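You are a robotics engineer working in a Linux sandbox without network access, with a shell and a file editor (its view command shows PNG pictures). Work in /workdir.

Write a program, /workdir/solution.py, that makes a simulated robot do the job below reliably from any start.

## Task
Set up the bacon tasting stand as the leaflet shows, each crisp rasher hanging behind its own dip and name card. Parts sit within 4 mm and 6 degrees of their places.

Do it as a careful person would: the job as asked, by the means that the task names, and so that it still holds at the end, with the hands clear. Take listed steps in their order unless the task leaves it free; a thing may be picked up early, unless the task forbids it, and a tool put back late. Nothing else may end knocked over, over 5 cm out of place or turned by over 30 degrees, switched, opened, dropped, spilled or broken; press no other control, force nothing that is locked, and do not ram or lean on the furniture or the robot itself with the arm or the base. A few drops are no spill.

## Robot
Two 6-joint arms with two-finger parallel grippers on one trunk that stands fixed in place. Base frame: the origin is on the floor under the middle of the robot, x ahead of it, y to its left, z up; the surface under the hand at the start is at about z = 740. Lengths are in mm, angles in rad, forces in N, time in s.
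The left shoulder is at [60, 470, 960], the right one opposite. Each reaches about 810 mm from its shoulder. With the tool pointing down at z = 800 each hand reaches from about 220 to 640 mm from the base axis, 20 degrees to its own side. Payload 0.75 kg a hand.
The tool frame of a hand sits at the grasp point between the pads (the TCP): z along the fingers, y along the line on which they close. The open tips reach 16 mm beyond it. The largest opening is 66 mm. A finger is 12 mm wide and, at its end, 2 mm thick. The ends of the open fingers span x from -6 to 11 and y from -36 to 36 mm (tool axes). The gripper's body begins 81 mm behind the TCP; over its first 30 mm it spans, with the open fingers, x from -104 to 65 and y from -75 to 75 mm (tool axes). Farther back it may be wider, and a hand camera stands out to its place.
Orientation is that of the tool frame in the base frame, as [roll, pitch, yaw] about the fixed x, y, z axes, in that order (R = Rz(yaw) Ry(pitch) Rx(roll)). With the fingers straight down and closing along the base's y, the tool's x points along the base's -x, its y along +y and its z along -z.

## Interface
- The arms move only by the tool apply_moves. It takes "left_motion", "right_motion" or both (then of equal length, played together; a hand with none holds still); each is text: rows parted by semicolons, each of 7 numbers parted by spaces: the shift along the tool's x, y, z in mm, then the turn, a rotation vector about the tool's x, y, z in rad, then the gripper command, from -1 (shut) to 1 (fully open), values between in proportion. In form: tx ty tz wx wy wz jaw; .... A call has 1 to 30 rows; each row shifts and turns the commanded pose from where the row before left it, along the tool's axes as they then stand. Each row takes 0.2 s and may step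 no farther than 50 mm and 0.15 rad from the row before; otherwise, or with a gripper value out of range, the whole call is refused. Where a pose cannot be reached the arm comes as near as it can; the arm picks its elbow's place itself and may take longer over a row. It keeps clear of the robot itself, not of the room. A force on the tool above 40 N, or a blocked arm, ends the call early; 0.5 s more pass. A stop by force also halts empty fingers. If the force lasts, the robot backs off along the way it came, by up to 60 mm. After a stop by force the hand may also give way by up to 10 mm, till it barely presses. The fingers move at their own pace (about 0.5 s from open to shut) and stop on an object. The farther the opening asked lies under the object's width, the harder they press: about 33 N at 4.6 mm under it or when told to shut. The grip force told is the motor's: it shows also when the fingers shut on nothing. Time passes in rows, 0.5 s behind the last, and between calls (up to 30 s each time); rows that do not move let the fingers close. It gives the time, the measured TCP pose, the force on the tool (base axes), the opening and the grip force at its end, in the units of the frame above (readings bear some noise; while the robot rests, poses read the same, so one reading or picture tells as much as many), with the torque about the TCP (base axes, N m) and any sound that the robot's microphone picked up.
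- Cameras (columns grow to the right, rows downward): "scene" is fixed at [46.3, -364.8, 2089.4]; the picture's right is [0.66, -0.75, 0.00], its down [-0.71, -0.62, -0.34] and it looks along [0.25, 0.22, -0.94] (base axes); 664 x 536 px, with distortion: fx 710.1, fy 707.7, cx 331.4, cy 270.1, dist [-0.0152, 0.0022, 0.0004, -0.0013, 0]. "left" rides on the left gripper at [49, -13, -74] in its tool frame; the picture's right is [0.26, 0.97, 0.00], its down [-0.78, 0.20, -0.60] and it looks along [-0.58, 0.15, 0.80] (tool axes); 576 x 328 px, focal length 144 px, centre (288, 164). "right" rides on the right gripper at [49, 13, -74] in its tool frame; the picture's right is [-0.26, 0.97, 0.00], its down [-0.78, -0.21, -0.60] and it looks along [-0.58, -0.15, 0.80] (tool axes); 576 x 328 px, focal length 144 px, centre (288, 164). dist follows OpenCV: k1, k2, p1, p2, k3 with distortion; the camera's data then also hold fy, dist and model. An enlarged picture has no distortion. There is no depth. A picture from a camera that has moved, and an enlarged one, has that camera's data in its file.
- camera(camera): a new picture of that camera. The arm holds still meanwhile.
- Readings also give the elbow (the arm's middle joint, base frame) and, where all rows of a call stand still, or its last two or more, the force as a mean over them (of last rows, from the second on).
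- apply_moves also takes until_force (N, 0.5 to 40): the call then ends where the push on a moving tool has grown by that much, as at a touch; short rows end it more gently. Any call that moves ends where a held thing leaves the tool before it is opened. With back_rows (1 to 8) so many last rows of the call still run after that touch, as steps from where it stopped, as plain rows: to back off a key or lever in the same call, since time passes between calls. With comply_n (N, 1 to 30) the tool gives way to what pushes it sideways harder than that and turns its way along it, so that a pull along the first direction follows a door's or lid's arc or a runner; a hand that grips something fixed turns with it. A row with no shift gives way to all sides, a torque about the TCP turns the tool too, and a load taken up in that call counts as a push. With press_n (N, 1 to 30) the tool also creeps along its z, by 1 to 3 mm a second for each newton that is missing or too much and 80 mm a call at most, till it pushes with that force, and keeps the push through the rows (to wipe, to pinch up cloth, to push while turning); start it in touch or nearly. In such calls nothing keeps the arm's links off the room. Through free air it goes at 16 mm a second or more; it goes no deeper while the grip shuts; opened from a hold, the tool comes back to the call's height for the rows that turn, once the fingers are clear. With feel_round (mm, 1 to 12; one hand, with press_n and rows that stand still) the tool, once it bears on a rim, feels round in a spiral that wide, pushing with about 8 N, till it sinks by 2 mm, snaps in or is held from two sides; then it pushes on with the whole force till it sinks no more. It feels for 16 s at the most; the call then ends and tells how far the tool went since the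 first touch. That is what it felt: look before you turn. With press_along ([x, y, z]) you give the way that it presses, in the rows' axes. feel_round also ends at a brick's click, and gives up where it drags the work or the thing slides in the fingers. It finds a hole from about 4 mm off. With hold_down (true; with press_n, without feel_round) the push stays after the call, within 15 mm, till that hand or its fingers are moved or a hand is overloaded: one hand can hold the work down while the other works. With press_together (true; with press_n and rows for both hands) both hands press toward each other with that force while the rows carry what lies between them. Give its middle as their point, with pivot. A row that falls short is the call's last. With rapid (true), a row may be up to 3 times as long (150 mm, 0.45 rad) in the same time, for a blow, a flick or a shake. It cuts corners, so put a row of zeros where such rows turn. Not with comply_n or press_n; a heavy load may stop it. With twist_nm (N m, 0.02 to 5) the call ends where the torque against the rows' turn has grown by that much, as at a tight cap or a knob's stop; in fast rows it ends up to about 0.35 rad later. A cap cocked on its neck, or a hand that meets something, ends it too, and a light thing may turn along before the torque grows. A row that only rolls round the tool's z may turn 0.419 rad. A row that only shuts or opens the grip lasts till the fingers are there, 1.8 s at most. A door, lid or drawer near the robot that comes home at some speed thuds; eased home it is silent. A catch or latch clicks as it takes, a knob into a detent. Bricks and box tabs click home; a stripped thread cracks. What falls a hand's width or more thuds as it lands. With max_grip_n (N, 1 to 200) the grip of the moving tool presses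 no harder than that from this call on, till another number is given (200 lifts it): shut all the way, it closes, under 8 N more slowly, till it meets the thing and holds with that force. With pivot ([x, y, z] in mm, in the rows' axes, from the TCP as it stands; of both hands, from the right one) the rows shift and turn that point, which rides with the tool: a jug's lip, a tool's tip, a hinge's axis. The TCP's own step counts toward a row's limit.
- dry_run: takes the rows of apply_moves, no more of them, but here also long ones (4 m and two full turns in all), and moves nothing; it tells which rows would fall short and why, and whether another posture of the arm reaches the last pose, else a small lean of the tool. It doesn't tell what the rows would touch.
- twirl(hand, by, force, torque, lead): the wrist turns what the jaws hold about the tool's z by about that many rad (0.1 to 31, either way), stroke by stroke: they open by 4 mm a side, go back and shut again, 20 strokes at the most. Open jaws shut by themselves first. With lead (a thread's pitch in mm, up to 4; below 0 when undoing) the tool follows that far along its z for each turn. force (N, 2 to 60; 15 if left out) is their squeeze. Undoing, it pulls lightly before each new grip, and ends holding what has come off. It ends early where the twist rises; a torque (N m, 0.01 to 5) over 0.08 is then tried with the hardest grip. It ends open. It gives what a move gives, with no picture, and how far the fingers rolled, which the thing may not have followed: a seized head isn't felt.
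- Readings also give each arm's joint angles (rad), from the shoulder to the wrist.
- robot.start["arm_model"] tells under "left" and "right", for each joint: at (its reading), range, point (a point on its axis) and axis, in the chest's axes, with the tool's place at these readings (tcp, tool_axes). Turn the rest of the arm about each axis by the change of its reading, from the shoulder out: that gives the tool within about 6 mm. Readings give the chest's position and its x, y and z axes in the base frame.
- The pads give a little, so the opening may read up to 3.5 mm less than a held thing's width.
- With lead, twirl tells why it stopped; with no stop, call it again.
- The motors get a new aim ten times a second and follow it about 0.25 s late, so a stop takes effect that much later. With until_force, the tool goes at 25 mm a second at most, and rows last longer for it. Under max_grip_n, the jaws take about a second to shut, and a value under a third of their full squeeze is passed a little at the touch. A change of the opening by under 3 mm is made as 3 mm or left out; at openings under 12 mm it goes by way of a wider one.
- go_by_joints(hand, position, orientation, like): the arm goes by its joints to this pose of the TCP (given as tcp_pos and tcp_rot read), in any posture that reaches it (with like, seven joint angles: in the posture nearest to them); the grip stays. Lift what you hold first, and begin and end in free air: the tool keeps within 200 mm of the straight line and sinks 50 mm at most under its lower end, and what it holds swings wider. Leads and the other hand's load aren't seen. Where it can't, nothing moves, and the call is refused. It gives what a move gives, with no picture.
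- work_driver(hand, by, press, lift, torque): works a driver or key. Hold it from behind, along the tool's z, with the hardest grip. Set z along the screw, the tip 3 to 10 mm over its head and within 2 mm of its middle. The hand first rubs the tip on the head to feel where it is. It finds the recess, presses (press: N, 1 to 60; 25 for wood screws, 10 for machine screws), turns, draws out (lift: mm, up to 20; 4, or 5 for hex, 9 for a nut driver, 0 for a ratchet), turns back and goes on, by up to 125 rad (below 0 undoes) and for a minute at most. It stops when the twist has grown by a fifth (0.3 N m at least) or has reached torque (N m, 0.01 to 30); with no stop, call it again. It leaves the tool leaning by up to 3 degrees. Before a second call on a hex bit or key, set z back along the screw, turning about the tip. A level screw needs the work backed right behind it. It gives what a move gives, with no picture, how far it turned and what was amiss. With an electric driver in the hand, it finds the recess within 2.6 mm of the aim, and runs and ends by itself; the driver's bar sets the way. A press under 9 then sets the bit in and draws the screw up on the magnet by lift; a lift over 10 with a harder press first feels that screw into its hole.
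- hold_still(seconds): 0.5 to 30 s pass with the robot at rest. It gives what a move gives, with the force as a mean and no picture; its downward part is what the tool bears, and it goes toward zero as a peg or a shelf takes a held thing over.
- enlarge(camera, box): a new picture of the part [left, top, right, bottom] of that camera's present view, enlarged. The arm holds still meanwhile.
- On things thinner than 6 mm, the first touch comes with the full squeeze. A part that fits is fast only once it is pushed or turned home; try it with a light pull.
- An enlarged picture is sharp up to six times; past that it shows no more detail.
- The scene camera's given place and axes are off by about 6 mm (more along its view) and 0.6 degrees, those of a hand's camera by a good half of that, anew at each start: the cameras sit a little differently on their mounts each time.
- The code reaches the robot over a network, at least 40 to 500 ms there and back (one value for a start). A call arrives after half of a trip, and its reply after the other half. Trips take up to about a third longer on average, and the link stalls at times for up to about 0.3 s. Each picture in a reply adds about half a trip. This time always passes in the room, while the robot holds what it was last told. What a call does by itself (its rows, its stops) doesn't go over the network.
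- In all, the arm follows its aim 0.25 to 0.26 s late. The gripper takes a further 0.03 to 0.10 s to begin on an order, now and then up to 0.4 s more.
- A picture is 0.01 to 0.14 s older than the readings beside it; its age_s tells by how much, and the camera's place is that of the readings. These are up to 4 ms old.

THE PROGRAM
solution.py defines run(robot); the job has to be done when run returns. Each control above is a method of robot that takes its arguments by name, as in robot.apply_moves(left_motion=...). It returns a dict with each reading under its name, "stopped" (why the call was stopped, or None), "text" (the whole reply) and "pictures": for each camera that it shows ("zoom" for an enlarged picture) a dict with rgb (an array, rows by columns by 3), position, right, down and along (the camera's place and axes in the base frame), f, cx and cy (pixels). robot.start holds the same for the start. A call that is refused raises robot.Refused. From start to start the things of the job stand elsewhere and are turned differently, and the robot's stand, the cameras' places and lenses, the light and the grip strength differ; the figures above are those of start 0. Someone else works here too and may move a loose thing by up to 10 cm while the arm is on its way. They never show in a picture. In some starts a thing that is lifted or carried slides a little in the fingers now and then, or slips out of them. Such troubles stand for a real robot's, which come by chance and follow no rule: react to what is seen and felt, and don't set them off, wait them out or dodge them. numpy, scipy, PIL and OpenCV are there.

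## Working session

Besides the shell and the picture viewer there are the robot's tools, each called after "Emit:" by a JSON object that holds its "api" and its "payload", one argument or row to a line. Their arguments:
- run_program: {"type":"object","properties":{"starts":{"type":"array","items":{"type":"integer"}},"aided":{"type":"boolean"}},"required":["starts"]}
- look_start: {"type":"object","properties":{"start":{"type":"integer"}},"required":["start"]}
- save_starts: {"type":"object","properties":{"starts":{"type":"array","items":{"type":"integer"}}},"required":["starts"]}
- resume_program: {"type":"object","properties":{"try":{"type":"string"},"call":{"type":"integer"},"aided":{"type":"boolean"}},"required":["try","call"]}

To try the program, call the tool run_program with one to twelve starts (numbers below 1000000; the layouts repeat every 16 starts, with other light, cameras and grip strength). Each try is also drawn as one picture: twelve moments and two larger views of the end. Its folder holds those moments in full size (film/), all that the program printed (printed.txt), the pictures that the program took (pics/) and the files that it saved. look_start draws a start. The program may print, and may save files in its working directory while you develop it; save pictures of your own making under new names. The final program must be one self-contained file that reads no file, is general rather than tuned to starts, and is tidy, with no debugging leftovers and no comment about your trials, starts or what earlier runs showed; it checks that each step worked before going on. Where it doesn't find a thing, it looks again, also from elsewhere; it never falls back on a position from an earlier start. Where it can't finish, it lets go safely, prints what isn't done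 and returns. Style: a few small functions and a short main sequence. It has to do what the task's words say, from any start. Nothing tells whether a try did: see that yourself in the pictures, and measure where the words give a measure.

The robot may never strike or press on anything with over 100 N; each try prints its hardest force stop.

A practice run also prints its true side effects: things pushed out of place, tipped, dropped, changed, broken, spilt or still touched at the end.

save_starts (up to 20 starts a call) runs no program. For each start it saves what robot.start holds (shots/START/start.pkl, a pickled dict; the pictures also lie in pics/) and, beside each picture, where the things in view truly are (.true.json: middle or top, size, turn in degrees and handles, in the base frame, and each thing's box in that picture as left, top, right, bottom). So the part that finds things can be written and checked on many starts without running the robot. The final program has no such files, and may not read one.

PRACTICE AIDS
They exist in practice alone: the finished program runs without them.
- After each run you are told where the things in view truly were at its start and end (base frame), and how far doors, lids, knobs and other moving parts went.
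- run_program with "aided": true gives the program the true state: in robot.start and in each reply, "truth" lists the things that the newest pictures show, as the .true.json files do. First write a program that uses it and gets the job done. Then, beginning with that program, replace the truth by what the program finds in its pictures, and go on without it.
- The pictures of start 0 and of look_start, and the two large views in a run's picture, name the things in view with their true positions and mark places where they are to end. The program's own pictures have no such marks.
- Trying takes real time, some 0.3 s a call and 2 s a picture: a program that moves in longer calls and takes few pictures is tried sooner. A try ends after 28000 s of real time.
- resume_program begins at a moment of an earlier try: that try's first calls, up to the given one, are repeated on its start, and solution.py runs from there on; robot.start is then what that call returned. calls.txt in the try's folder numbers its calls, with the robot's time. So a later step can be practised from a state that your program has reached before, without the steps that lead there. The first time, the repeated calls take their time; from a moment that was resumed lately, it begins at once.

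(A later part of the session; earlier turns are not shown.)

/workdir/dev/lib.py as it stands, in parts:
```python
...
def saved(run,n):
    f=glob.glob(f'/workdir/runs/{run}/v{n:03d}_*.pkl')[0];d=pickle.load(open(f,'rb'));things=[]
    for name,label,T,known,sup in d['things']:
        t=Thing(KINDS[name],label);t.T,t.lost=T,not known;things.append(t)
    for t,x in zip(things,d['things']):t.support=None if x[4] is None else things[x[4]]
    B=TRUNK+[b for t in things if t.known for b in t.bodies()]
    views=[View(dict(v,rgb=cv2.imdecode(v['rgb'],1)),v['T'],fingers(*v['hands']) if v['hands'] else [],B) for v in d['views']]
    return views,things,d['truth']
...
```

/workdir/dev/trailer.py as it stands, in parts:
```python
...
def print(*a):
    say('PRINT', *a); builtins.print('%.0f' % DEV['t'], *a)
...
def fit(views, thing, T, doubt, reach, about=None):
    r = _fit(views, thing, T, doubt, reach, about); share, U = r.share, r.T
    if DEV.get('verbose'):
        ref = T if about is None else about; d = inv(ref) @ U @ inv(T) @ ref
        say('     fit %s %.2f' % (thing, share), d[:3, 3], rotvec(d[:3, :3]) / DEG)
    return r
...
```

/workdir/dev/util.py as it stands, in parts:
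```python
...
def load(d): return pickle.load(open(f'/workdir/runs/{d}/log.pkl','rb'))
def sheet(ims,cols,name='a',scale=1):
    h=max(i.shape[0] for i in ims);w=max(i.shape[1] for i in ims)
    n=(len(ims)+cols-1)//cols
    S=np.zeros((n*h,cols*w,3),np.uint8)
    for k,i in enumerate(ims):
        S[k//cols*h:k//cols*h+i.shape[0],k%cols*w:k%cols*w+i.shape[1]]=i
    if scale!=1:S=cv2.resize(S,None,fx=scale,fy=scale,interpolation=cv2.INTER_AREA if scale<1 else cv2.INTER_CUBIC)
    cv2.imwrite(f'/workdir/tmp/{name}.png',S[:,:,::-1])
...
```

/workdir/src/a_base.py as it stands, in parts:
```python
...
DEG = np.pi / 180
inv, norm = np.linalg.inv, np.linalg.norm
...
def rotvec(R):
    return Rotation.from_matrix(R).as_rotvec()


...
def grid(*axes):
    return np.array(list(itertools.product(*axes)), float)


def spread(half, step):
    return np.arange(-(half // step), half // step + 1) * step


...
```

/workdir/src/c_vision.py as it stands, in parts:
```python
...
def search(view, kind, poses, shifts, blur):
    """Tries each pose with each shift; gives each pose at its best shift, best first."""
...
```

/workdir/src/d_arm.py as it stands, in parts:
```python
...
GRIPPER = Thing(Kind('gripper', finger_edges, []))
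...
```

```bash
cd /workdir; grep -v "REPLY None" runs/020_start0/dev.txt | cut -c1-200 | awk '$1>=555 && $1<=631' | tail -80
```

```text
 555.9 #256        move z 800 miss [ 0.7  1.6 -1.2] [ 0.1  0.1 -0.1] strain -0.57
 557.6 #257        move z 800 miss [ 1.8 -0.6  2.5] [-0.4 -0.4  0.1] strain -0.57
 559.4 #258        move z 800 miss [-0.4  0.5  0.1] [0.1 0.1 0.1] strain -0.57
 563.4 #260        move z 824 miss [ 0.5 -1.9  0.5] [-0.3 -0.2 -0.3] strain -0.63
 563.4 #261      fit the herb card 0.73 [ 0.6 -2.3  3.5] [-4.8  7.1 -0. ]
 563.4 #261   hold gap 0.7 est-true [ 1.7  1.1 -2.2] yaw 0.5 tilt 1 v045_hold_herb_card
 563.4 #261 PUT the herb card left tilt 0 lean 0 slope 0.0 cost 0.2 at [345.2  28.1 761.7] on the stand
 567.1 #264      fit the herb card 0.57 [ 0.1 -1.   0.5] [-2.2  4.1 -1. ]
 567.1 #264   hold gap 0.7 est-true [ 1.8  2.8 -4.2] yaw 1.7 tilt 8 
 567.1 #264      fit the stand 0.84 [-0.2 -0.2 -0.5] [ 0.5  0.2 -0.1]
 567.1 #264   aim est-true [ 4.7 -0.7 -0.1] yaw 0.6 tilt 0 v046_aim_herb_card
 569.7 #265        move z 826 miss [-0.   0.2 -1.6] [ 0.1 -0.1  0.2] strain -0.47
 571.4 #266        move z 826 miss [-0.8  0.8 -0.5] [ 0.2  0.1 -0. ] strain -0.47
 573.1 #267        move z 826 miss [ 1.4 -1.4  0.6] [-0.2 -0.4 -0.1] strain -0.47
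 574.8 #268        move z 826 miss [-0.5 -0.   0.5] [ 0.1  0.1 -0.1] strain -0.47
 577.2 #269        move z 816 miss [-0.6 -1.   2.2] [ 0. -0. -0.] strain -0.46
 577.2 #269   insert True
 579.1 #270        move z 812 miss [-0.7 -2.3  1.6] [-0.3  0.1  0. ] strain -0.45
 583.1 #272        move z 841 miss [ 0.7 -1.  -2. ] [-0.1 -0.  -0.1] strain -0.50
 584.8 #275      fit the stand 0.76 [ 0.3 -0.   0.2] [0.1 0.3 0.1]
 584.8 #275      fit the stand 0.75 [1.3 1.9 0.2] [ 0.1  0.3 -0.9]
 584.8 #275      fit the herb card 0.58 [-0.9 -1.4  0. ] [-1.8 -0.6  2. ]
 584.8 #275      fit the herb card 0.62 [ 0.7 -1.7  0.1] [-2.3 -0.5  0.2]
 584.8 #275   inspect the herb card v047_inspect_herb_card est-true [ 1.7 -5.3 -3.7] yaw -0.0 tilt 12 off [-230.5   -2.4    0.2] lean 2.4
 584.8 #275 TAKE the herb card right tilt 0 lean 0 slope 0.0 cost 0.7 at [343.9  18.5 762.3] on the stand cpu 63
 615.3 #283      fit the stand 0.44 [-1.7  0.7  1.6] [ 0.5 -1.2 -0.8]
 615.3 #283      fit the stand 0.53 [-2.3  2.5 -0.4] [ 0.  -0.5 -2. ]
 615.3 #283      fit the herb card 0.38 [-3.3 -0.6  0. ] [-1.6  0.4 -0.6]
 615.3 #283      fit the herb card 0.46 [-1.   0.9  0.2] [ 1.3 -0.2  3.7]
 615.3 #283   inspect the herb card v048_inspect_herb_card est-true [-4.   4.3 -4.4] yaw 11.3 tilt 12 off [-231.9  -10.9    0.3] lean 1.2
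 618.0 #284        move z 842 miss [ 0.2 -0.6  4.8] [-0.4 -0.3 -0.4] strain -0.24
 620.4 #285        move z 809 miss [2.9 1.1 1.1] [ 0.2 -0.2 -0.4] strain -0.21
 622.0 #286        move z 809 miss [ 0.4  0.3 -0.5] [-0.1 -0.   0.1] strain -0.21
 626.2 #288        move z 833 miss [ -3.7  -7.7 -17.7] [-1.9  1.1 -0.8] strain -0.23
 626.2 #289      fit the herb card 0.46 [-2.   1.7  2.2] [-0.9 -1.5  2.7]
 626.2 #289   hold gap 1.5 est-true [ 5.1  5.7 -7.2] yaw 2.8 tilt 11 v049_hold_herb_card
 626.2 #289 PUT the herb card right tilt 0 lean 0 slope 0.0 cost 0.5 at [ 368.7 -202.3  763.1] on the stand
 628.1 #290 REPLY stopped in row 4 (right hand): the force on the tool passed its limit at 40 N (the readings are from after the stop); the commanded pose is now the measured one ['stops so far: 1, th
 628.1 #290 PRINT the right arm was stopped: stopped in row 4 (right hand): the force on the tool passed its limit at 40 N (the readings are from after the stop); the commanded pose is now the measure
 628.1 #290 PUT the herb card right tilt 0 lean 0 slope 0.0 cost 0.7 at [347.2  27.1 761.5] on the stand
 630.6 #293      fit the herb card 0.42 [-0.2 -0.4  1. ] [3.6 6.8 0.5]
 630.6 #293   hold gap 0.7 est-true [ 6.6  4.4 -8.3] yaw -3.1 tilt 10 
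 630.6 #293      fit the stand 0.11 [1.  0.4 0.1] [-0.  -0.1  0.7]
 630.6 #293      fit the stand 0.19 [ 2.2 -0.5  0.6] [-0.5 -0.   2.5]
 630.6 #293   aim est-true [21.5 21.9  0.2] yaw -5.2 tilt 0 v050_aim_herb_card
 630.6 #293   insert None
 630.6 #293 PRINT the stand is not where it was
```

```bash
cd /workdir; grep -h "cal the gripper" runs/020_start*/dev.txt | cut -c1-170; cat dev/cal7.py; cat dev/sv1.py dev/sv2.py; sed -n 1,30p dev/cal8.py
```

```text
  20.4 #13   cal the gripper 0.94 [  62.   766.1 1067.7] [ 127.1 -126.2    2.9] cam [  71.4  720.3 1146.9] f [314] v003_cal
 119.8 #49   cal the gripper 0.95 [  59.9 -769.4 1067.8] [-126.7 -125.6   -2.1] cam [  72.6 -723.  1144.9] f [316] v012_cal
  22.2 #13   cal the gripper 0.93 [  60.3  766.6 1075.8] [ 126.9 -126.3    1.7] cam [  70.9  721.6 1144.9] f [314] v003_cal
 134.2 #49   cal the gripper 0.91 [  56.1 -767.  1069.7] [-126.8 -124.9   -1.5] cam [  70.3 -721.5 1143.6] f [318] v012_cal
  19.4 #13   cal the gripper 0.49 [  59.6  764.7 1068.4] [ 123.4 -127.    17.4] cam [  72.   721.1 1146.6] f [314] v003_cal
 111.7 #50   cal the gripper 0.94 [  62.9 -768.7 1068.1] [-126.3 -126.4   -2.6] cam [  71.9 -722.3 1145.3] f [316] v012_cal
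  20.8 #13   cal the gripper 0.94 [  59.5  767.9 1075.7] [ 126.9 -126.3    2.1] cam [  70.5  722.  1146.1] f [316] v003_cal
 125.6 #49   cal the gripper 0.94 [  57.  -769.8 1070.6] [-127.6 -125.4   -3. ] cam [  69.7 -723.5 1145.9] f [320] v012_cal
  20.4 #13   cal the gripper 0.62 [  61.3  766.2 1073.9] [ 124.2 -122.1   15.5] cam [  72.4  721.8 1147.1] f [314] v003_cal
 134.4 #49   cal the gripper 0.95 [  61.7 -768.  1066.8] [-126.6 -125.7   -3.7] cam [  71.5 -722.7 1145. ] f [320] v012_cal
  21.9 #13   cal the gripper 0.75 [  63.6  768.  1066. ] [ 131.1 -119.3    1.6] cam [  71.5  721.4 1144.7] f [315] v003_cal
 129.5 #50   cal the gripper 0.95 [  60.8 -769.4 1068.4] [-126.8 -125.1   -2.2] cam [  72.2 -722.2 1144.9] f [316] v012_cal
from lib import *
import sys
def data(run):
    d=pickle.load(open(f'../runs/{run}/log.pkl','rb'));t=[t for t in saved(run,1)[2] if 'stand' in t['name']][0]
    S=at(*t['centre'][:2],740,t['yaw']*DEG);out=[];arm=-1
    for name,share,M,info,arms,C in d['sight'][1:]:
        if name=='gripper':arm+=1
        out.append((name,arm,share,M,info,*arms[arm]))
    return S,out
SH=[at(60,470,960),at(60,-470,960)]
def solve(S,out,extra=False,use=lambda o:o[2]>.6,floor=(.1,.4)):
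    per=[.03]*6+[.006]*3+[4]*3+([.02]*0 if not extra else extra)
    doubt=np.r_[.02,15,15,per*2];n=len(per)
    def cam(x,o):
        p=x[3+n*o[1]:][:n];M=o[6]@twist(p[6:12])
        if o[0]=='gripper':return M
        return model(o[1],o[5]+p[:6],p[12:])@M
    def err(x,o):
        P=inv(cam(x,o))@(S@at(x[1],x[2],0,x[0]) if o[0]=='stand' else np.eye(4));return untwist(inv(o[3])@P)
    W=[inv(np.linalg.cholesky(inv(o[4]+1e-6*np.eye(6))+np.diag([floor[0]*DEG]*3+[floor[1]]*3)**2)) for o in out]
    r=least_squares(lambda x:np.concatenate([x/doubt]+[w@err(x,o) for o,w in zip(out,W) if use(o)]),0*doubt,x_scale=doubt,loss='soft_l1',f_scale=2)
    return r.x,[(err(r.x,o),w@err(r.x,o)) for o,w in zip(out,W)],r.cost,n
def model(a,q,p):return SH[a]@forward(q)
if __name__=='__main__':
  for run in sys.argv[1:]:
    S,out=data(run);x,E,c,n=solve(S,out)
    print(run,'cost %.0f'%c,x[0]/DEG,x[1:3])
    for a in(0,1):p=x[3+n*a:][:n];print('  ',p[:9]/DEG,p[9:12])
    for o,(e,w) in zip(out,E):print(o[0][:3],o[1],'%.2f'%o[2],e[:3]/DEG,e[3:],'chi %.1f'%norm(w),'sig',np.sqrt(np.diag(inv(o[4])))/([DEG]*3+[1]*3))
from lib import *
import sys
np.set_printoptions(precision=1,suppress=True,linewidth=220)
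d=pickle.load(open(f'../runs/{sys.argv[1]}/log.pkl','rb'))['servo']
for r in d[int(sys.argv[2]):int(sys.argv[3])]:
    print('%4.0f %s n%2d %s'%(r['t'],r['side'][0],r['n'],'L' if r['load']!='None' else ' '),'want',np.clip((r['want']-r['start'])*1e3,-99,99),'err',(r['q']-r['want'])*1e3,'trail',(r['aim']-r['q'])*1e3,'play',r['lag'][:,1]*1e3)
from lib import *
src=open('cal8.py').read();exec(src[src.index('def torques'):src.index('MODELS')])
np.set_printoptions(precision=1,suppress=True,linewidth=220)
for j in range(6):
  print('joint',j+1)
  for k in (0,5,1,10,8,3):
    d=pickle.load(open(f'../runs/020_start{k}/log.pkl','rb'))['servo'];msg=''
    for side in('left','right'):
        R=[r for r in d if r['side']==side and r['learn'] and r['n']<=8 and (r['q']-r['start'])[j]*r['way'][j]>.004]
        if len(R)<8:msg+='   few';continue
        y=np.array([(r['aim']-r['q'])[j] for r in R])*1e3;w=np.array([r['way'][j] for r in R]);g=np.array([torques(r['q'])[j] for r in R]);L=np.array([('cup' in r['load'])*1. for r in R])
        out=''
        for A in([1+0*w,w],[1+0*w,w,g],[1+0*w,w,g,w*abs(g)]):
            A=np.array(A).T;r=least_squares(lambda c:np.r_[A@c-y,c*1e-3],np.zeros(A.shape[1]),loss='soft_l1',f_scale=2);out+=' %.1f'%(1.48*np.median(abs(r.fun[:len(y)])))
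        msg+='  %s n%d res%s c %s'%(side[0],len(R),out,r.x)
    print('  ',k,msg)
import cal7
from cal7 import *
def torques(q):
    up=rz(q[0])@ry(q[1]);fo=up@ry(q[2]);T=forward(q);e=up@UPPER_ARM;w=e+FOREARM*fo[:,2];h=w+110*T[:3,2];ax=up[:,1]
    g=np.array([0,0,-1.]);t=lambda p,o,a:np.cross(p-o,g)@a
    a5=(fo@rz(q[3]))[:,1]
    return np.array([0,t(e/2,0,ax)*1+t((e+w)/2,0,ax)*1+t(h,0,ax)*1.2,t((e+w)/2,e,ax)+t(h,e,ax)*1.2,t(h,w,fo[:,2])*1.2,t(h,w,a5)*1.2,0])/np.array([1,1000,600,130,130,1])
MODELS={'plain':([],lambda a,q,p:SH[a]@forward(q)),
 'tilt':([.005]*2,lambda a,q,p:SH[a]@pose(turn([*p,0]))@forward(q)),
 'shift':([3]*3,lambda a,q,p:SH[a]@at(*p)@forward(q)),
 'z':([3],lambda a,q,p:SH[a]@at(0,0,p[0])@forward(q)),
 'grav':([.01]*4,lambda a,q,p:SH[a]@forward(q+torques(q)*np.r_[0,p,0])),
 'gain':([.01]*6,lambda a,q,p:SH[a]@forward(q+(q-[0,.4,1.5,0,1,0])*p)),
 'sign':([.005]*2,lambda a,q,p:SH[a]@forward(q+np.tanh(torques(q)*10)*np.r_[0,0,0,p,0]))}
for name,(extra,f) in MODELS.items():
    cal7.model=f;msg=''
    for k in(0,5,1,10,8,3):
        S,out=data('020_start%d'%k)
        if name=='plain':
            x,E,c,n=solve(S,out);globals()['bad%d'%k]=[i for i,(e,w) in enumerate(E) if norm(w)>7];print(k,globals()['bad%d'%k],[round(out[i][2],2) for i in globals()['bad%d'%k]])
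        out=[o for i,o in enumerate(out) if i not in globals()['bad%d'%k]]
        x,E,c,n=solve(S,out,extra)
        msg+='\n  %d cost %.0f gauge %.1f %s'%(k,c,x[0]/DEG,x[1:3])+'  '+str(np.r_[x[15:3+n],x[15+n:]]/(DEG if extra and extra[0]<1 else 1))
    print(name,msg)
```

```bash
cd /workdir/dev; cat > f1.py <<'E'
from lib import *
import re
ims=[]
for k in (0,1,10,3,5,8):
    run='020_start%d'%k
    for l in open(f'../runs/{run}/dev.txt'):
        if 'cal the gripper' in l:
            n=int(re.search(r'v(\d+)_cal',l).group(1))
            ims.append(cv2.imread(f'../runs/{run}/v{n:03d}_cal.jpg')[:,:,::-1])
sheet(ims,3,scale=.6)
E
python f1.py
```

```text
(no output)
```

View /workdir/tmp/a.png

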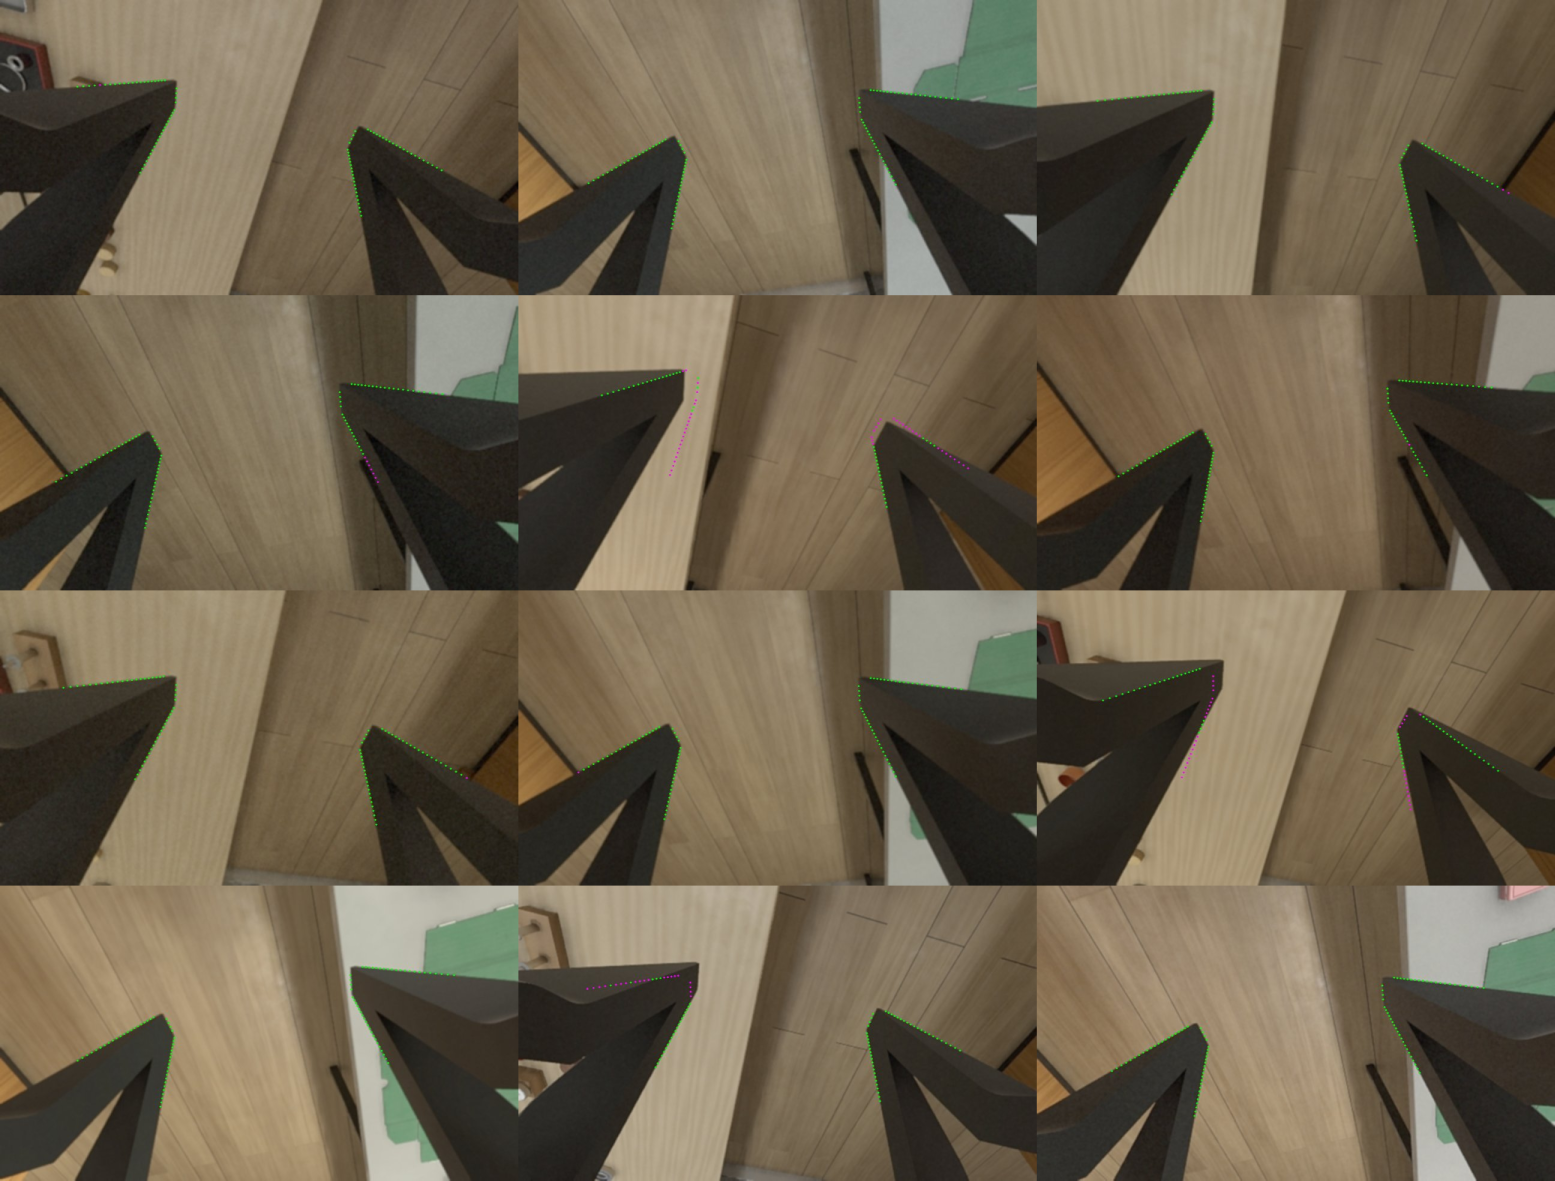

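```bash
cd /workdir/dev; cat > f2.py <<'E'
from lib import *
import re
ims=[]
for k in (0,1,10,3,5,8):
    run='020_start%d'%k
    for l in open(f'../runs/{run}/dev.txt'):
        if 'cal the gripper' in l:
            n=int(re.search(r'v(\d+)_cal',l).group(1))
            views,things,truth=saved(run,n);d=pickle.load(open(glob.glob(f'../runs/{run}/v{n:03d}_*.pkl')[0],'rb'))
            T=d['views'][0]['hands'][0];t0=time.time()
            U=search(views[0],GRIPPER.kind,[T],grid(*[spread(10,1.25)]*3),1.0)[0]
            f=fit(views,GRIPPER,U,(1,1,1,5,5,5),1.5);D=inv(T)@f.T
            print(k,n,'%.2f'%f.share,(inv(T)@U)[:3,3],D[:3,3],rotvec(D[:3,:3])/DEG,np.sqrt(np.diag(inv(f.certainty)))/([DEG]*3+[1]*3),'%.2f'%(time.time()-t0))
E
python f2.py
```

```text
0 3 0.94 [-0.16 -1.09  7.52] [ 0.68 -1.77  4.28] [-0.31  0.55 -0.4 ] [0.45 0.34 0.25 0.1  0.15 0.3 ] 0.06
0 12 0.95 [ 0.04 -1.23 -1.27] [-1.09 -0.59  1.16] [0.68 0.19 0.39] [0.44 0.35 0.26 0.11 0.14 0.29] 0.06
1 3 0.93 [ 0.04  1.23 -1.27] [ 1.76  0.27 -5.76] [-0.57 -0.   -0.4 ] [0.45 0.35 0.27 0.1  0.16 0.28] 0.05
1 12 0.86 [-1.32 -2.54  2.42] [ 1.   -2.   -1.62] [0.89 0.35 0.51] [0.59 0.34 0.35 0.11 0.21 0.29] 0.05
10 3 0.95 [ 5.09 -2.61 -3.55] [ 5.31 -2.8  -4.11] [-0.12  0.04  0.01] [0.46 0.32 0.24 0.1  0.15 0.3 ] 0.05
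10 12 0.93 [ 0.07  2.54 -2.46] [-0.63  2.65  1.71] [ 0.52  0.25 -0.13] [0.46 0.35 0.27 0.1  0.16 0.28] 0.05
3 3 0.94 [ 1.28 -0.03 -1.22] [ 2.21 -0.05 -4.05] [-0.48  0.36 -0.25] [0.45 0.35 0.27 0.1  0.15 0.29] 0.05
3 12 0.95 [-0.   -1.25 -0.03] [ 0.9  -1.29 -0.52] [0.37 0.31 0.8 ] [0.45 0.35 0.27 0.11 0.15 0.29] 0.05
5 3 0.95 [4.88 1.33 5.1 ] [4.91 0.26 5.04] [-0.3   0.21 -0.42] [0.46 0.33 0.23 0.1  0.14 0.32] 0.05
5 12 0.95 [-0.13  2.44  3.79] [0.96 2.39 2.21] [0.15 0.67 0.3 ] [0.46 0.33 0.26 0.1  0.15 0.29] 0.05
8 3 0.95 [0.99 0.19 8.78] [ 1.05 -1.21  7.74] [-0.49  0.01 -0.32] [0.45 0.34 0.24 0.1  0.14 0.31] 0.05
8 12 0.95 [-1.21  0.01 -1.29] [-1.85  0.74  0.61] [0.59 0.26 0.61] [0.45 0.34 0.27 0.11 0.15 0.3 ] 0.05
```

```bash
cd /workdir/dev; python sv1.py 020_start3 22 75; python sv2.py
```

```text
 260 l n 3   want [  3.9  67.   19.1  -3.4 -79.    0.5] err [-0.1 -0.9  0.4  2.8  6.4 -0.7] trail [  6.1   5.3  15.7   3.1 -17.6  -2.8] play [ 3.4 14.3  6.2 -1.1  5.3  0.2]
 262 l n 1   want [ 0.1  0.9 -0.4 -2.8 -6.4  0.7] err [ 0.2 -0.4 -0.   1.5 -0.8 -0.4] trail [  2.6   5.2   9.8   3.3 -12.5  -2.7] play [ 3.4 14.3  6.2 -0.7  5.5  0.3]
 266 l n 5 L want [ -1.1 -57.2  -9.9   1.5  69.1  -3.8] err [ 0.8  1.5 -0.8 -0.4 -2.8  3.5] trail [ -1.5 -25.3   4.3   3.4   0.7  -7.2] play [ 3.4 14.3  6.2 -0.6  5.5  0.4]
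 269 l n20 L want [-99.   64.  -99.    4.   60.6 -99. ] err [ 2.7  6.1 -0.4 18.3  2.1 -8.7] trail [ -3.9  -1.3  16.3 -15.1 -14.9   3.6] play [ 3.5 14.9  5.9 -0.6  6.1  0.8]
 275 l n 2 L want [ -5.2  11.1   8.7  -6.  -27.7  -0.1] err [ 2.9 -3.8  8.2 10.   1.3 -6.1] trail [ -6.6   3.2   8.1 -16.  -15.2   6.2] play [ 3.6 14.6  5.9 -1.6  6.2  0.3]
 278 l n 2 L want [ -2.9   3.8  -8.2 -10.   -1.3   6.1] err [ 1.4  2.3  3.   6.7 -9.1 -6.5] trail [ -6.7  -0.9  -2.2 -18.   -5.3   7. ] play [ 3.7 14.7  5.6 -0.4  6.2  0.3]
 280 l n 1 L want [-1.4 -2.3 -3.  -6.7  9.1  6.5] err [ 1.7  0.4 -0.4 -0.3 -1.8  0.5] trail [ -7.6 -29.3  -0.9 -13.4   1.9   3. ] play [ 3.7 14.7  6.4  0.1  6.   0.9]
 282 l n 1 L want [-1.7 -0.4  0.4  0.3  1.8 -0.5] err [ 1.2 -0.3  0.3  1.6 -0.1  2.6] trail [ -7.8 -14.1   5.  -15.1   1.1  -0.2] play [ 3.7 14.8  6.4  0.1  6.3  0.9]
 284 l n 1 L want [-1.2  0.3 -0.3 -1.6  0.1 -2.6] err [ 1.  -0.6  0.3  1.6 -0.4 -1.5] trail [ -8.  -13.8   4.9 -15.2  -4.9   3. ] play [ 3.7 14.8  6.4  0.1  6.3  0.9]
 285 l n 4 L want [ -1.   19.5   3.1  -1.4 -22.    1.1] err [0.4 0.  2.4 2.1 1.5 0.8] trail [ -7.8   0.4   9.3 -16.1 -13.1   2.8] play [ 3.8 14.8  6.4  0.2  6.3  0.8]
 288 l n 2 L want [ -0.4  15.6  -0.4  -1.9 -19.   -1. ] err [ 1.1 -2.1 -0.  -2.6 -0.4  1.4] trail [ -4.8   2.4   5.3 -11.4 -11.3   0.6] play [ 3.8 14.8  6.4  0.2  6.3  0.8]
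 292 l n 3   want [ -0.8 -61.9 -13.5   0.4  81.8   0.1] err [ 0.8 -7.3  5.4  2.1 -5.1 -1.8] trail [ -8.2 -21.8  -6.5 -15.9   6.1   4.6] play [ 3.8 14.8  6.4  0.2  6.3  0.8]
 296 l n56   want [ 99.  -99.   99.  -12.8  99.   99. ] err [  1.4   3.9  17.2 -34.   -4.7  10.4] trail [ -1.7 -28.9  -7.5  20.    7.1  -6.8] play [ 3.8 13.9  6.8  0.2  6.7  0.8]
 311 r n62   want [ 99.   99.  -99.  -15.9 -99.   99. ] err [  2.3  -4.8 -11.9 -17.6   8.3   1.7] trail [  0.1   7.9   6.6   9.7 -11.1   4.7] play [-0.3 20.2  7.6 -3.   3.7 -0. ]
 327 r n 1   want [-6.2 10.5  0.  13.5 -1.  -5. ] err [ 2.8  1.5 -5.8 -8.  -1.8  4.7] trail [-1.4  6.   2.2  4.4 -6.8  0.5] play [-0.6 21.   9.5 -4.8  4.6  0.1]
 330 r n 3   want [ -2.8  54.6  22.6   8.  -71.1  -4.7] err [ 0.9  0.4 -3.4 -5.   3.8  3. ] trail [ -1.8   6.4   9.2   6.1 -11.7   0.4] play [ 0.4 20.9  9.5 -3.4  4.5  0.2]
 334 r n 5 L want [  0.8 -47.7  -9.    3.1  62.6  -1.6] err [ -1.  -15.1   1.1   0.3  -6.4  -0.2] trail [  0.5 -20.2 -12.7   2.9   6.6   2.6] play [ 0.5 20.9  9.7 -2.9  4.7  0.2]
 337 r n14 L want [-99. -99.  99.  -7. -99. -99.] err [-1.7 -2.4  1.8 17.7 -1.2 -8.9] trail [ 0.5 10.7  5.9 -8.8 -7.1 11.7] play [ 0.7 15.5 10.1 -2.9  5.9  0.2]
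 342 r n 3 L want [ -1.8  31.6   2.7 -16.7 -31.    1.3] err [-1.8  2.7 -1.6  0.9  1.7  1.2] trail [ 2.2  7.8  7.7 -5.3 -9.2  7.9] play [ 0.6 15.6 10.  -1.6  5.9  1.4]
 345 r n 4 L want [  1.8  22.2   5.8  -1.  -30.8  -1.1] err [-1.6  3.3 -2.2  3.1 -2.6 -6.1] trail [ 4.2  5.7  9.2 -7.8 -5.6 12.2] play [ 0.6 15.6 10.1 -1.5  5.9  1.3]
 347 r n 2 L want [  1.6  17.1   4.9  -3.2 -20.4   6.2] err [ -3.2  -0.7  -1.9   4.3   1.6 -10.2] trail [ 5.8  9.7  8.8 -9.  -9.8 18.8] play [ 0.6 15.6 10.1 -1.5  5.9  1.3]
 351 r n 3   want [  3.1 -82.5 -14.   -2.8  99.    9.9] err [ -2.9 -14.4  -4.2  -0.6  -0.7  -7.6] trail [ 5.5 -7.7 -9.  -4.2  4.4 16.2] play [ 0.6 15.6 10.1 -1.5  5.9  1.3]
 355 r n39   want [-99.  -99.  -99.    0.6  99.   52.8] err [ 1.5 22.4 13.4  8.4 -9.2  3.9] trail [  0.7 -33.9 -23.5 -16.   13.3   7.2] play [ 1.3 12.   9.  -1.5  6.   1.7]
 372 l n33   want [-99.   99.   99.   39.4 -99.   99. ] err [ -4.3  -8.1 -21.2   9.6   2.4   2.4] trail [ -4.6   7.5  15.3  -0.3 -10.9  -6. ] play [ 3.7 14.   6.1 -0.6  6.9  0.3]
 383 l n 1   want [  3.    6.5  22.6 -13.7  -3.    0. ] err [-1.   0.7 -6.4  0.8 -0.1  1.8] trail [  2.8   6.1  19.8   3.7 -10.1  -6.5] play [ 3.3 14.5  6.5 -1.3  7.1  0.5]
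 386 l n 4   want [  1.   99.   20.8  -0.8 -99.   -1.8] err [-0.3 -3.4  1.   0.6  6.8  3.6] trail [  2.9   9.9  15.7   3.4 -16.9  -8.8] play [ 3.6 14.5  6.5 -1.2  7.1  0.5]
 389 l n 1   want [ 0.3  3.4 -1.  -0.6 -6.8 -3.6] err [0.3 0.8 0.5 1.6 0.8 4.1] trail [ -1.2   7.5   2.6   2.2 -13.2 -11. ] play [ 3.7 14.6  6.5 -1.2  7.2  0.6]
 393 l n 5 L want [ -0.1 -87.1 -10.9  -7.9  96.3   3.2] err [ 0.5 -9.3  1.6  3.2 -0.7 -0.2] trail [ -1.4 -11.9   1.1   0.1   2.6  -6.5] play [ 3.7 14.6  6.7 -1.1  7.2  0.7]
 395 l n27 L want [-99.   99.  -99.   -4.1  99.  -99. ] err [-2.2 11.5  0.6 14.2  5.1 -2.2] trail [ -2.3  -1.5  15.  -11.8 -17.6  -4.4] play [ 3.7 12.2  6.9 -1.   7.3  0.7]
 404 l n 1 L want [ -0.1   8.3   4.4  -6.2 -28.   -3.3] err [ 1.  -0.8  1.3  5.  -2.5 -7.8] trail [  0.1   0.3  13.8 -12.9 -13.1   0.9] play [ 3.6 11.8  6.9 -0.7  7.5  0.9]
 407 l n 1 L want [-1.   0.8 -1.3 -5.   2.5  7.8] err [ 2.5 -0.2 -0.5  0.1  1.3 -2.4] trail [ -4.9   0.2   1.3 -10.1  -1.1  -0.5] play [ 3.6 11.8  6.8 -0.6  7.4  0.2]
 408 l n 1 L want [-2.5  0.2  0.5 -0.1 -1.3  2.4] err [ 2.9 -0.4  3.7  2.9 -8.5 -2.3] trail [ -6.8 -11.3  10.8 -13.6  -6.4   0.2] play [ 3.6 11.8  6.7 -0.6  7.3  0.3]
 410 l n 1 L want [-2.9  0.4 -3.7 -2.9  8.5  2.3] err [ 2.6 -0.7  3.3  5.2  1.3  1. ] trail [ -7.8 -11.   -2.9 -15.3  -0.2  -2.5] play [ 3.7 11.8  6.3 -0.6  6.9  0.4]
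 412 l n 1 L want [-2.6  0.7 -3.3 -5.2 -1.3 -1. ] err [ 2.4  0.3 -2.1  4.9  0.1 -2.3] trail [ -8.6  -0.2   0.9 -16.5 -13.   -0.3] play [ 3.7 11.8  6.8 -0.6  6.8  0.4]
 414 l n 4 L want [ -2.4  18.6   5.5  -4.9 -22.4   2.1] err [ 2.2  2.2 -4.2  1.9  0.5 -2.4] trail [ -9.3  -2.3  17.1 -14.6 -13.4   0.9] play [ 3.7 11.8  6.6 -0.5  6.8  0.2]
 416 l n 3 L want [ -2.2  13.3   6.1  -1.9 -17.9   2.3] err [ 2.1 -1.4 -1.1  3.6 -0.7 -5.4] trail [ -9.2   1.3  13.9 -16.3 -12.2   3.9] play [ 3.7 11.8  6.6 -0.5  6.8  0.2]
 420 l n 3   want [ -1.5 -62.9 -11.8  -1.9  75.    6.3] err [ 1.7  0.5 -1.   3.2 -1.4 -6.4] trail [ -8.8 -24.2   0.7 -15.9   2.1   4.9] play [ 3.7 11.8  6.6 -0.5  6.8  0.2]
 424 l n57   want [ 99.  -99.   99.   -8.4  99.   99. ] err [ -0.8   2.4  26.2 -35.   -7.6   3.3] trail [  0.4 -26.4 -13.1  21.5   8.7  -3.4] play [ 3.8 11.9  6.5 -0.5  6.9  0.5]
 440 r n63   want [ 99.   99.  -99.   -5.4 -99.  -99. ] err [  4.  -12.8  -8.8 -21.6   3.4   7. ] trail [-0.5  6.7  5.5  7.6 -6.6 -1.4] play [ 1.3 12.9  9.5 -2.3  6.6  1.6]
 456 r n 1   want [-7.7 14.2  6.4 15.2 -4.3 -8.3] err [  2.3  -5.9   1.5 -10.2   3.9   5.8] trail [-4.7 11.5  3.3 12.4 -9.5 -5.2] play [ 1.1 13.8 10.2 -1.6  6.8  2.3]
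 459 r n 4   want [ -2.3  62.   15.3  10.2 -76.9  -5.8] err [-1.  -0.7 -0.5 -4.1  2.2  2.4] trail [-3.3  9.4  4.5 10.8 -9.4 -4.3] play [ 1.7 14.  10.1 -1.4  7.   2.6]
 462 r n 1   want [ 1.   0.7  0.5  4.1 -2.2 -2.4] err [-1.5 -0.3 -2.4 -2.9  2.2  2.1] trail [  0.9   9.3  -3.5  11.1 -10.1  -4.8] play [ 1.6 14.  10.1 -1.4  7.1  2.7]
 463 r n 1   want [ 1.5  0.3  2.4  2.9 -2.2 -2.1] err [-1.4 -0.2 -0.4 -2.9  0.1  2.1] trail [ 1.8 -4.8  4.7 11.9 -8.6 -5.3] play [ 1.9 14.  10.1 -1.3  7.1  2.8]
 465 r n 1   want [ 1.4  0.2  0.4  2.9 -0.1 -2.1] err [-1.4 -0.6 -0.6 -2.9  0.3  2.1] trail [ 2.4 -4.3 -5.1 12.5 -1.7 -5.8] play [ 2.  14.  10.1 -1.3  7.1  2.9]
 467 r n 1   want [ 1.4  0.6  0.6  2.9 -0.3 -2.1] err [-1.3  2.3 -5.  -0.9  7.3 -3. ] trail [ 2.8  6.8  9.4 11.2 -8.7 -1. ] play [ 2.1 14.  10.1 -1.3  7.1  2.9]
 471 r n 5 L want [  1.3 -48.9  -8.    2.8  58.2   2.8] err [-1.6  3.6  1.3 -1.1 -5.7 -3. ] trail [  3.6 -23.5 -15.3  11.5  11.5   5.2] play [ 2.2 14.  10.2 -1.3  7.1  2.8]
 474 r n17 L want [-99.  -99.   99.   -3.6 -99.   99. ] err [-1.6 -2.9 -1.8 12.1  6.1 -7.1] trail [ -0.2  10.4   8.    1.1 -13.8  10.5] play [ 2.3 15.  10.6 -1.3  8.   3.4]
 481 r n 3 L want [  0.7  23.6  11.2 -13.  -31.5   7.5] err [-1.6  1.3 -0.5  6.9  3.6 -6.9] trail [  5.7   8.8   8.3  -3.1 -15.   14.9] play [ 2.2 15.1 10.6  0.1  8.1  3.9]
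 484 r n 1 L want [ 1.6 -1.3  0.5 -6.9 -3.6  6.9] err [-1.3 -3.7 -2.  -1.8 -5.  -0.8] trail [  6.6 -17.1  -0.5   2.5  -7.8  11.5] play [ 2.5 15.1 10.6  0.6  8.2  4.2]
 486 r n 1 L want [1.3 3.7 2.  1.8 5.  0.8] err [-0.5  0.5  1.3  4.6  0.4 -1.1] trail [ 6.5  9.6  6.8 -2.3  4.5 12. ] play [ 2.7 14.2 10.6  0.5  8.1  4.2]
 488 r n 1 L want [ 0.5 -0.5 -1.3 -4.6 -0.4  1.1] err [-0.3  1.3 -5.   1.5 -3.3  0.9] trail [ 6.4 -5.5 -8.8 -0.8 -0.1 10.3] play [ 2.7 14.1 10.6 -0.4  8.1  4.2]
 490 r n 1 L want [ 0.3 -1.3  5.  -1.5  3.3 -0.9] err [-0.4 -2.4  0.8  1.6  0.1 -2.1] trail [  3.9 -15.9   7.6  -1.3   4.7   4.6] play [ 2.8 14.1  9.4 -0.3  8.1  4.2]
 492 r n 4 L want [  0.4  23.6   3.3  -1.6 -25.4   2.1] err [-0.1  0.7  1.8  2.   0.5 -1.8] trail [  3.6   9.7   6.2  -2.1 -12.   13.1] play [ 2.8 13.8  9.3 -0.2  8.1  3.9]
joint 1
   0   l n14 res 4.6 4.6 4.6 c [-5.4  2.   0.   0. ]   few
   5   l n10 res 1.8 1.8 1.8 c [-1.1  3.2  0.   0. ]   few
   1   l n18 res 3.8 3.8 3.8 c [5.6 4.5 0.  0. ]  r n8 res 1.0 1.0 1.0 c [0.7 2.4 0.  0. ]
   10   l n18 res 2.1 2.1 2.1 c [2.1 5.1 0.  0. ]   few
   8    few   few
   3   l n12 res 2.0 2.0 2.0 c [1.  5.3 0.  0. ]   few
joint 2
   0   l n47 res 11.3 4.6 3.9 c [ 27.5   4.7 -40.4   8.5]  r n14 res 7.5 3.4 1.8 c [ 27.9  -1.6 -34.6  14.7]
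   5   l n30 res 4.3 3.1 4.1 c [  6.3   2.5 -20.7  10.5]  r n23 res 5.0 2.4 2.6 c [ 10.5  11.6 -17.5   0.6]
   1   l n49 res 9.8 6.1 5.7 c [ 22.1   4.5 -25.5   9.6]  r n20 res 8.3 4.7 4.9 c [ 25.4   8.1 -28.7   4.8]
   10   l n50 res 5.9 2.8 3.0 c [ 35.7   3.4 -43.6   9.8]  r n19 res 4.2 3.1 3.1 c [ 16.4   5.5 -22.9   8.8]
   8   l n32 res 4.2 3.5 3.7 c [  7.7   4.7 -16.1   8.3]  r n16 res 3.1 1.1 1.1 c [ 39.5   1.7 -47.9  11.5]
   3   l n54 res 5.1 4.2 3.5 c [ 21.1   4.2 -32.7   8.9]  r n25 res 5.4 5.9 2.2 c [ 14.7   2.8 -18.8  10. ]
joint 3
   0   l n54 res 6.5 6.9 7.2 c [ 0.8 11.1 18.3 -7.3]  r n10 res 6.2 4.9 1.4 c [  18.5  143.7   -7.3 -164.6]
   5   l n26 res 7.3 5.9 7.6 c [-16.3  22.   23.2 -22.6]  r n15 res 6.2 4.3 4.3 c [-39.5  43.3  51.1 -44.5]
   1   l n40 res 8.7 10.2 10.7 c [-4.3  9.2  9.8 -4.2]  r n19 res 10.2 5.8 6.2 c [-73.7  41.8 103.5 -51. ]
   10   l n56 res 8.8 8.3 8.0 c [-34.6  19.8  57.9 -16.9]  r n18 res 6.1 4.2 4.1 c [-30.9  15.8  42.5 -13.4]
   8   l n18 res 9.9 8.2 3.7 c [ -8.6  42.2   7.2 -48.1]  r n15 res 6.3 6.4 5.0 c [ 88.4 -96.  -84.5 113.9]
   3   l n61 res 5.6 4.3 4.4 c [-7.   8.1 25.1 -1. ]  r n18 res 3.3 3.2 2.6 c [  6.6  -1.9 -11.3  13.7]
joint 4
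   0   l n42 res 6.0 6.3 5.6 c [-13.9  -4.  -20.6  11.3]  r n8 res 8.2 7.6 7.0 c [  -7.5    2.5 -115.4  552.3]
   5   l n26 res 5.5 5.5 4.8 c [ -3.6   3.7   4.  -15. ]  r n17 res 8.8 2.9 2.1 c [ 0.2  4.4 26.5 -7.4]
   1   l n56 res 11.8 12.0 11.9 c [  0.4   7.3 -17.2 -10.4]  r n10 res 5.1 4.3 4.2 c [ -1.5  -7.5  74.  126.6]
   10   l n44 res 8.8 7.4 7.1 c [-5.6  0.6 -8.7 -2.3]  r n13 res 7.1 6.3 5.2 c [ -3.    3.2 -54.8 -43.8]
   8   l n29 res 10.8 10.5 10.7 c [ 1.9  4.4  8.1 -6.5]  r n8 res 4.6 1.9 1.5 c [   6.7   17.  -248.1 -282.4]
   3   l n52 res 7.1 6.9 7.6 c [-7.5  2.3 -4.6  4.9]  r n18 res 7.1 5.8 5.9 c [  0.9   5.7 -19.1   2.2]
joint 5
   0   l n71 res 7.9 4.9 5.2 c [ -6.3   6.3 -19.2  -3.8]  r n12 res 9.0 9.4 8.5 c [ -5.9  12.5  32.1 -73. ]
   5   l n39 res 9.1 8.1 9.5 c [-3.2  3.6 -1.9 -3.2]  r n27 res 2.6 2.5 2.7 c [-4.8  3.6  1.4 -1.5]
   1   l n65 res 6.1 5.3 5.6 c [ -4.1   2.5 -11.8   2.7]  r n20 res 5.2 9.7 7.8 c [  -3.7    0.8 -160.   208. ]
   10   l n72 res 6.0 6.3 4.7 c [ -8.8   9.4 -16.9 -13.5]  r n23 res 4.2 4.1 4.9 c [-2.4  3.8  0.9  5.5]
   8   l n40 res 7.0 5.8 5.9 c [-1.1  6.8 -5.6  0.4]  r n22 res 2.4 2.6 2.1 c [-14.2   3.5   5.1  17.4]
   3   l n82 res 6.4 4.8 4.9 c [ -6.4   5.2 -15.3  -3.9]  r n22 res 4.4 4.5 4.1 c [-5.1  7.5 -1.6 -7.4]
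joint 6
   0   l n48 res 6.4 6.4 6.4 c [-0.3  4.1  0.   0. ]   few
   5   l n35 res 4.1 4.1 4.1 c [-0.9  3.6  0.   0. ]  r n15 res 7.8 7.8 7.8 c [8.  6.3 0.  0. ]
   1   l n67 res 7.2 7.2 7.2 c [4.2 2.9 0.  0. ]  r n10 res 1.8 1.8 1.8 c [3.8 0.9 0.  0. ]
   10   l n51 res 4.8 4.8 4.8 c [4.  3.1 0.  0. ]  r n15 res 3.0 3.0 3.0 c [2.5 2.5 0.  0. ]
   8   l n26 res 6.1 6.1 6.1 c [-5.6  2.5  0.   0. ]   few
   3   l n52 res 3.5 3.5 3.5 c [1.4 3.9 0.  0. ]  r n11 res 7.2 7.2 7.2 c [4.2 8.8 0.  0. ]
```

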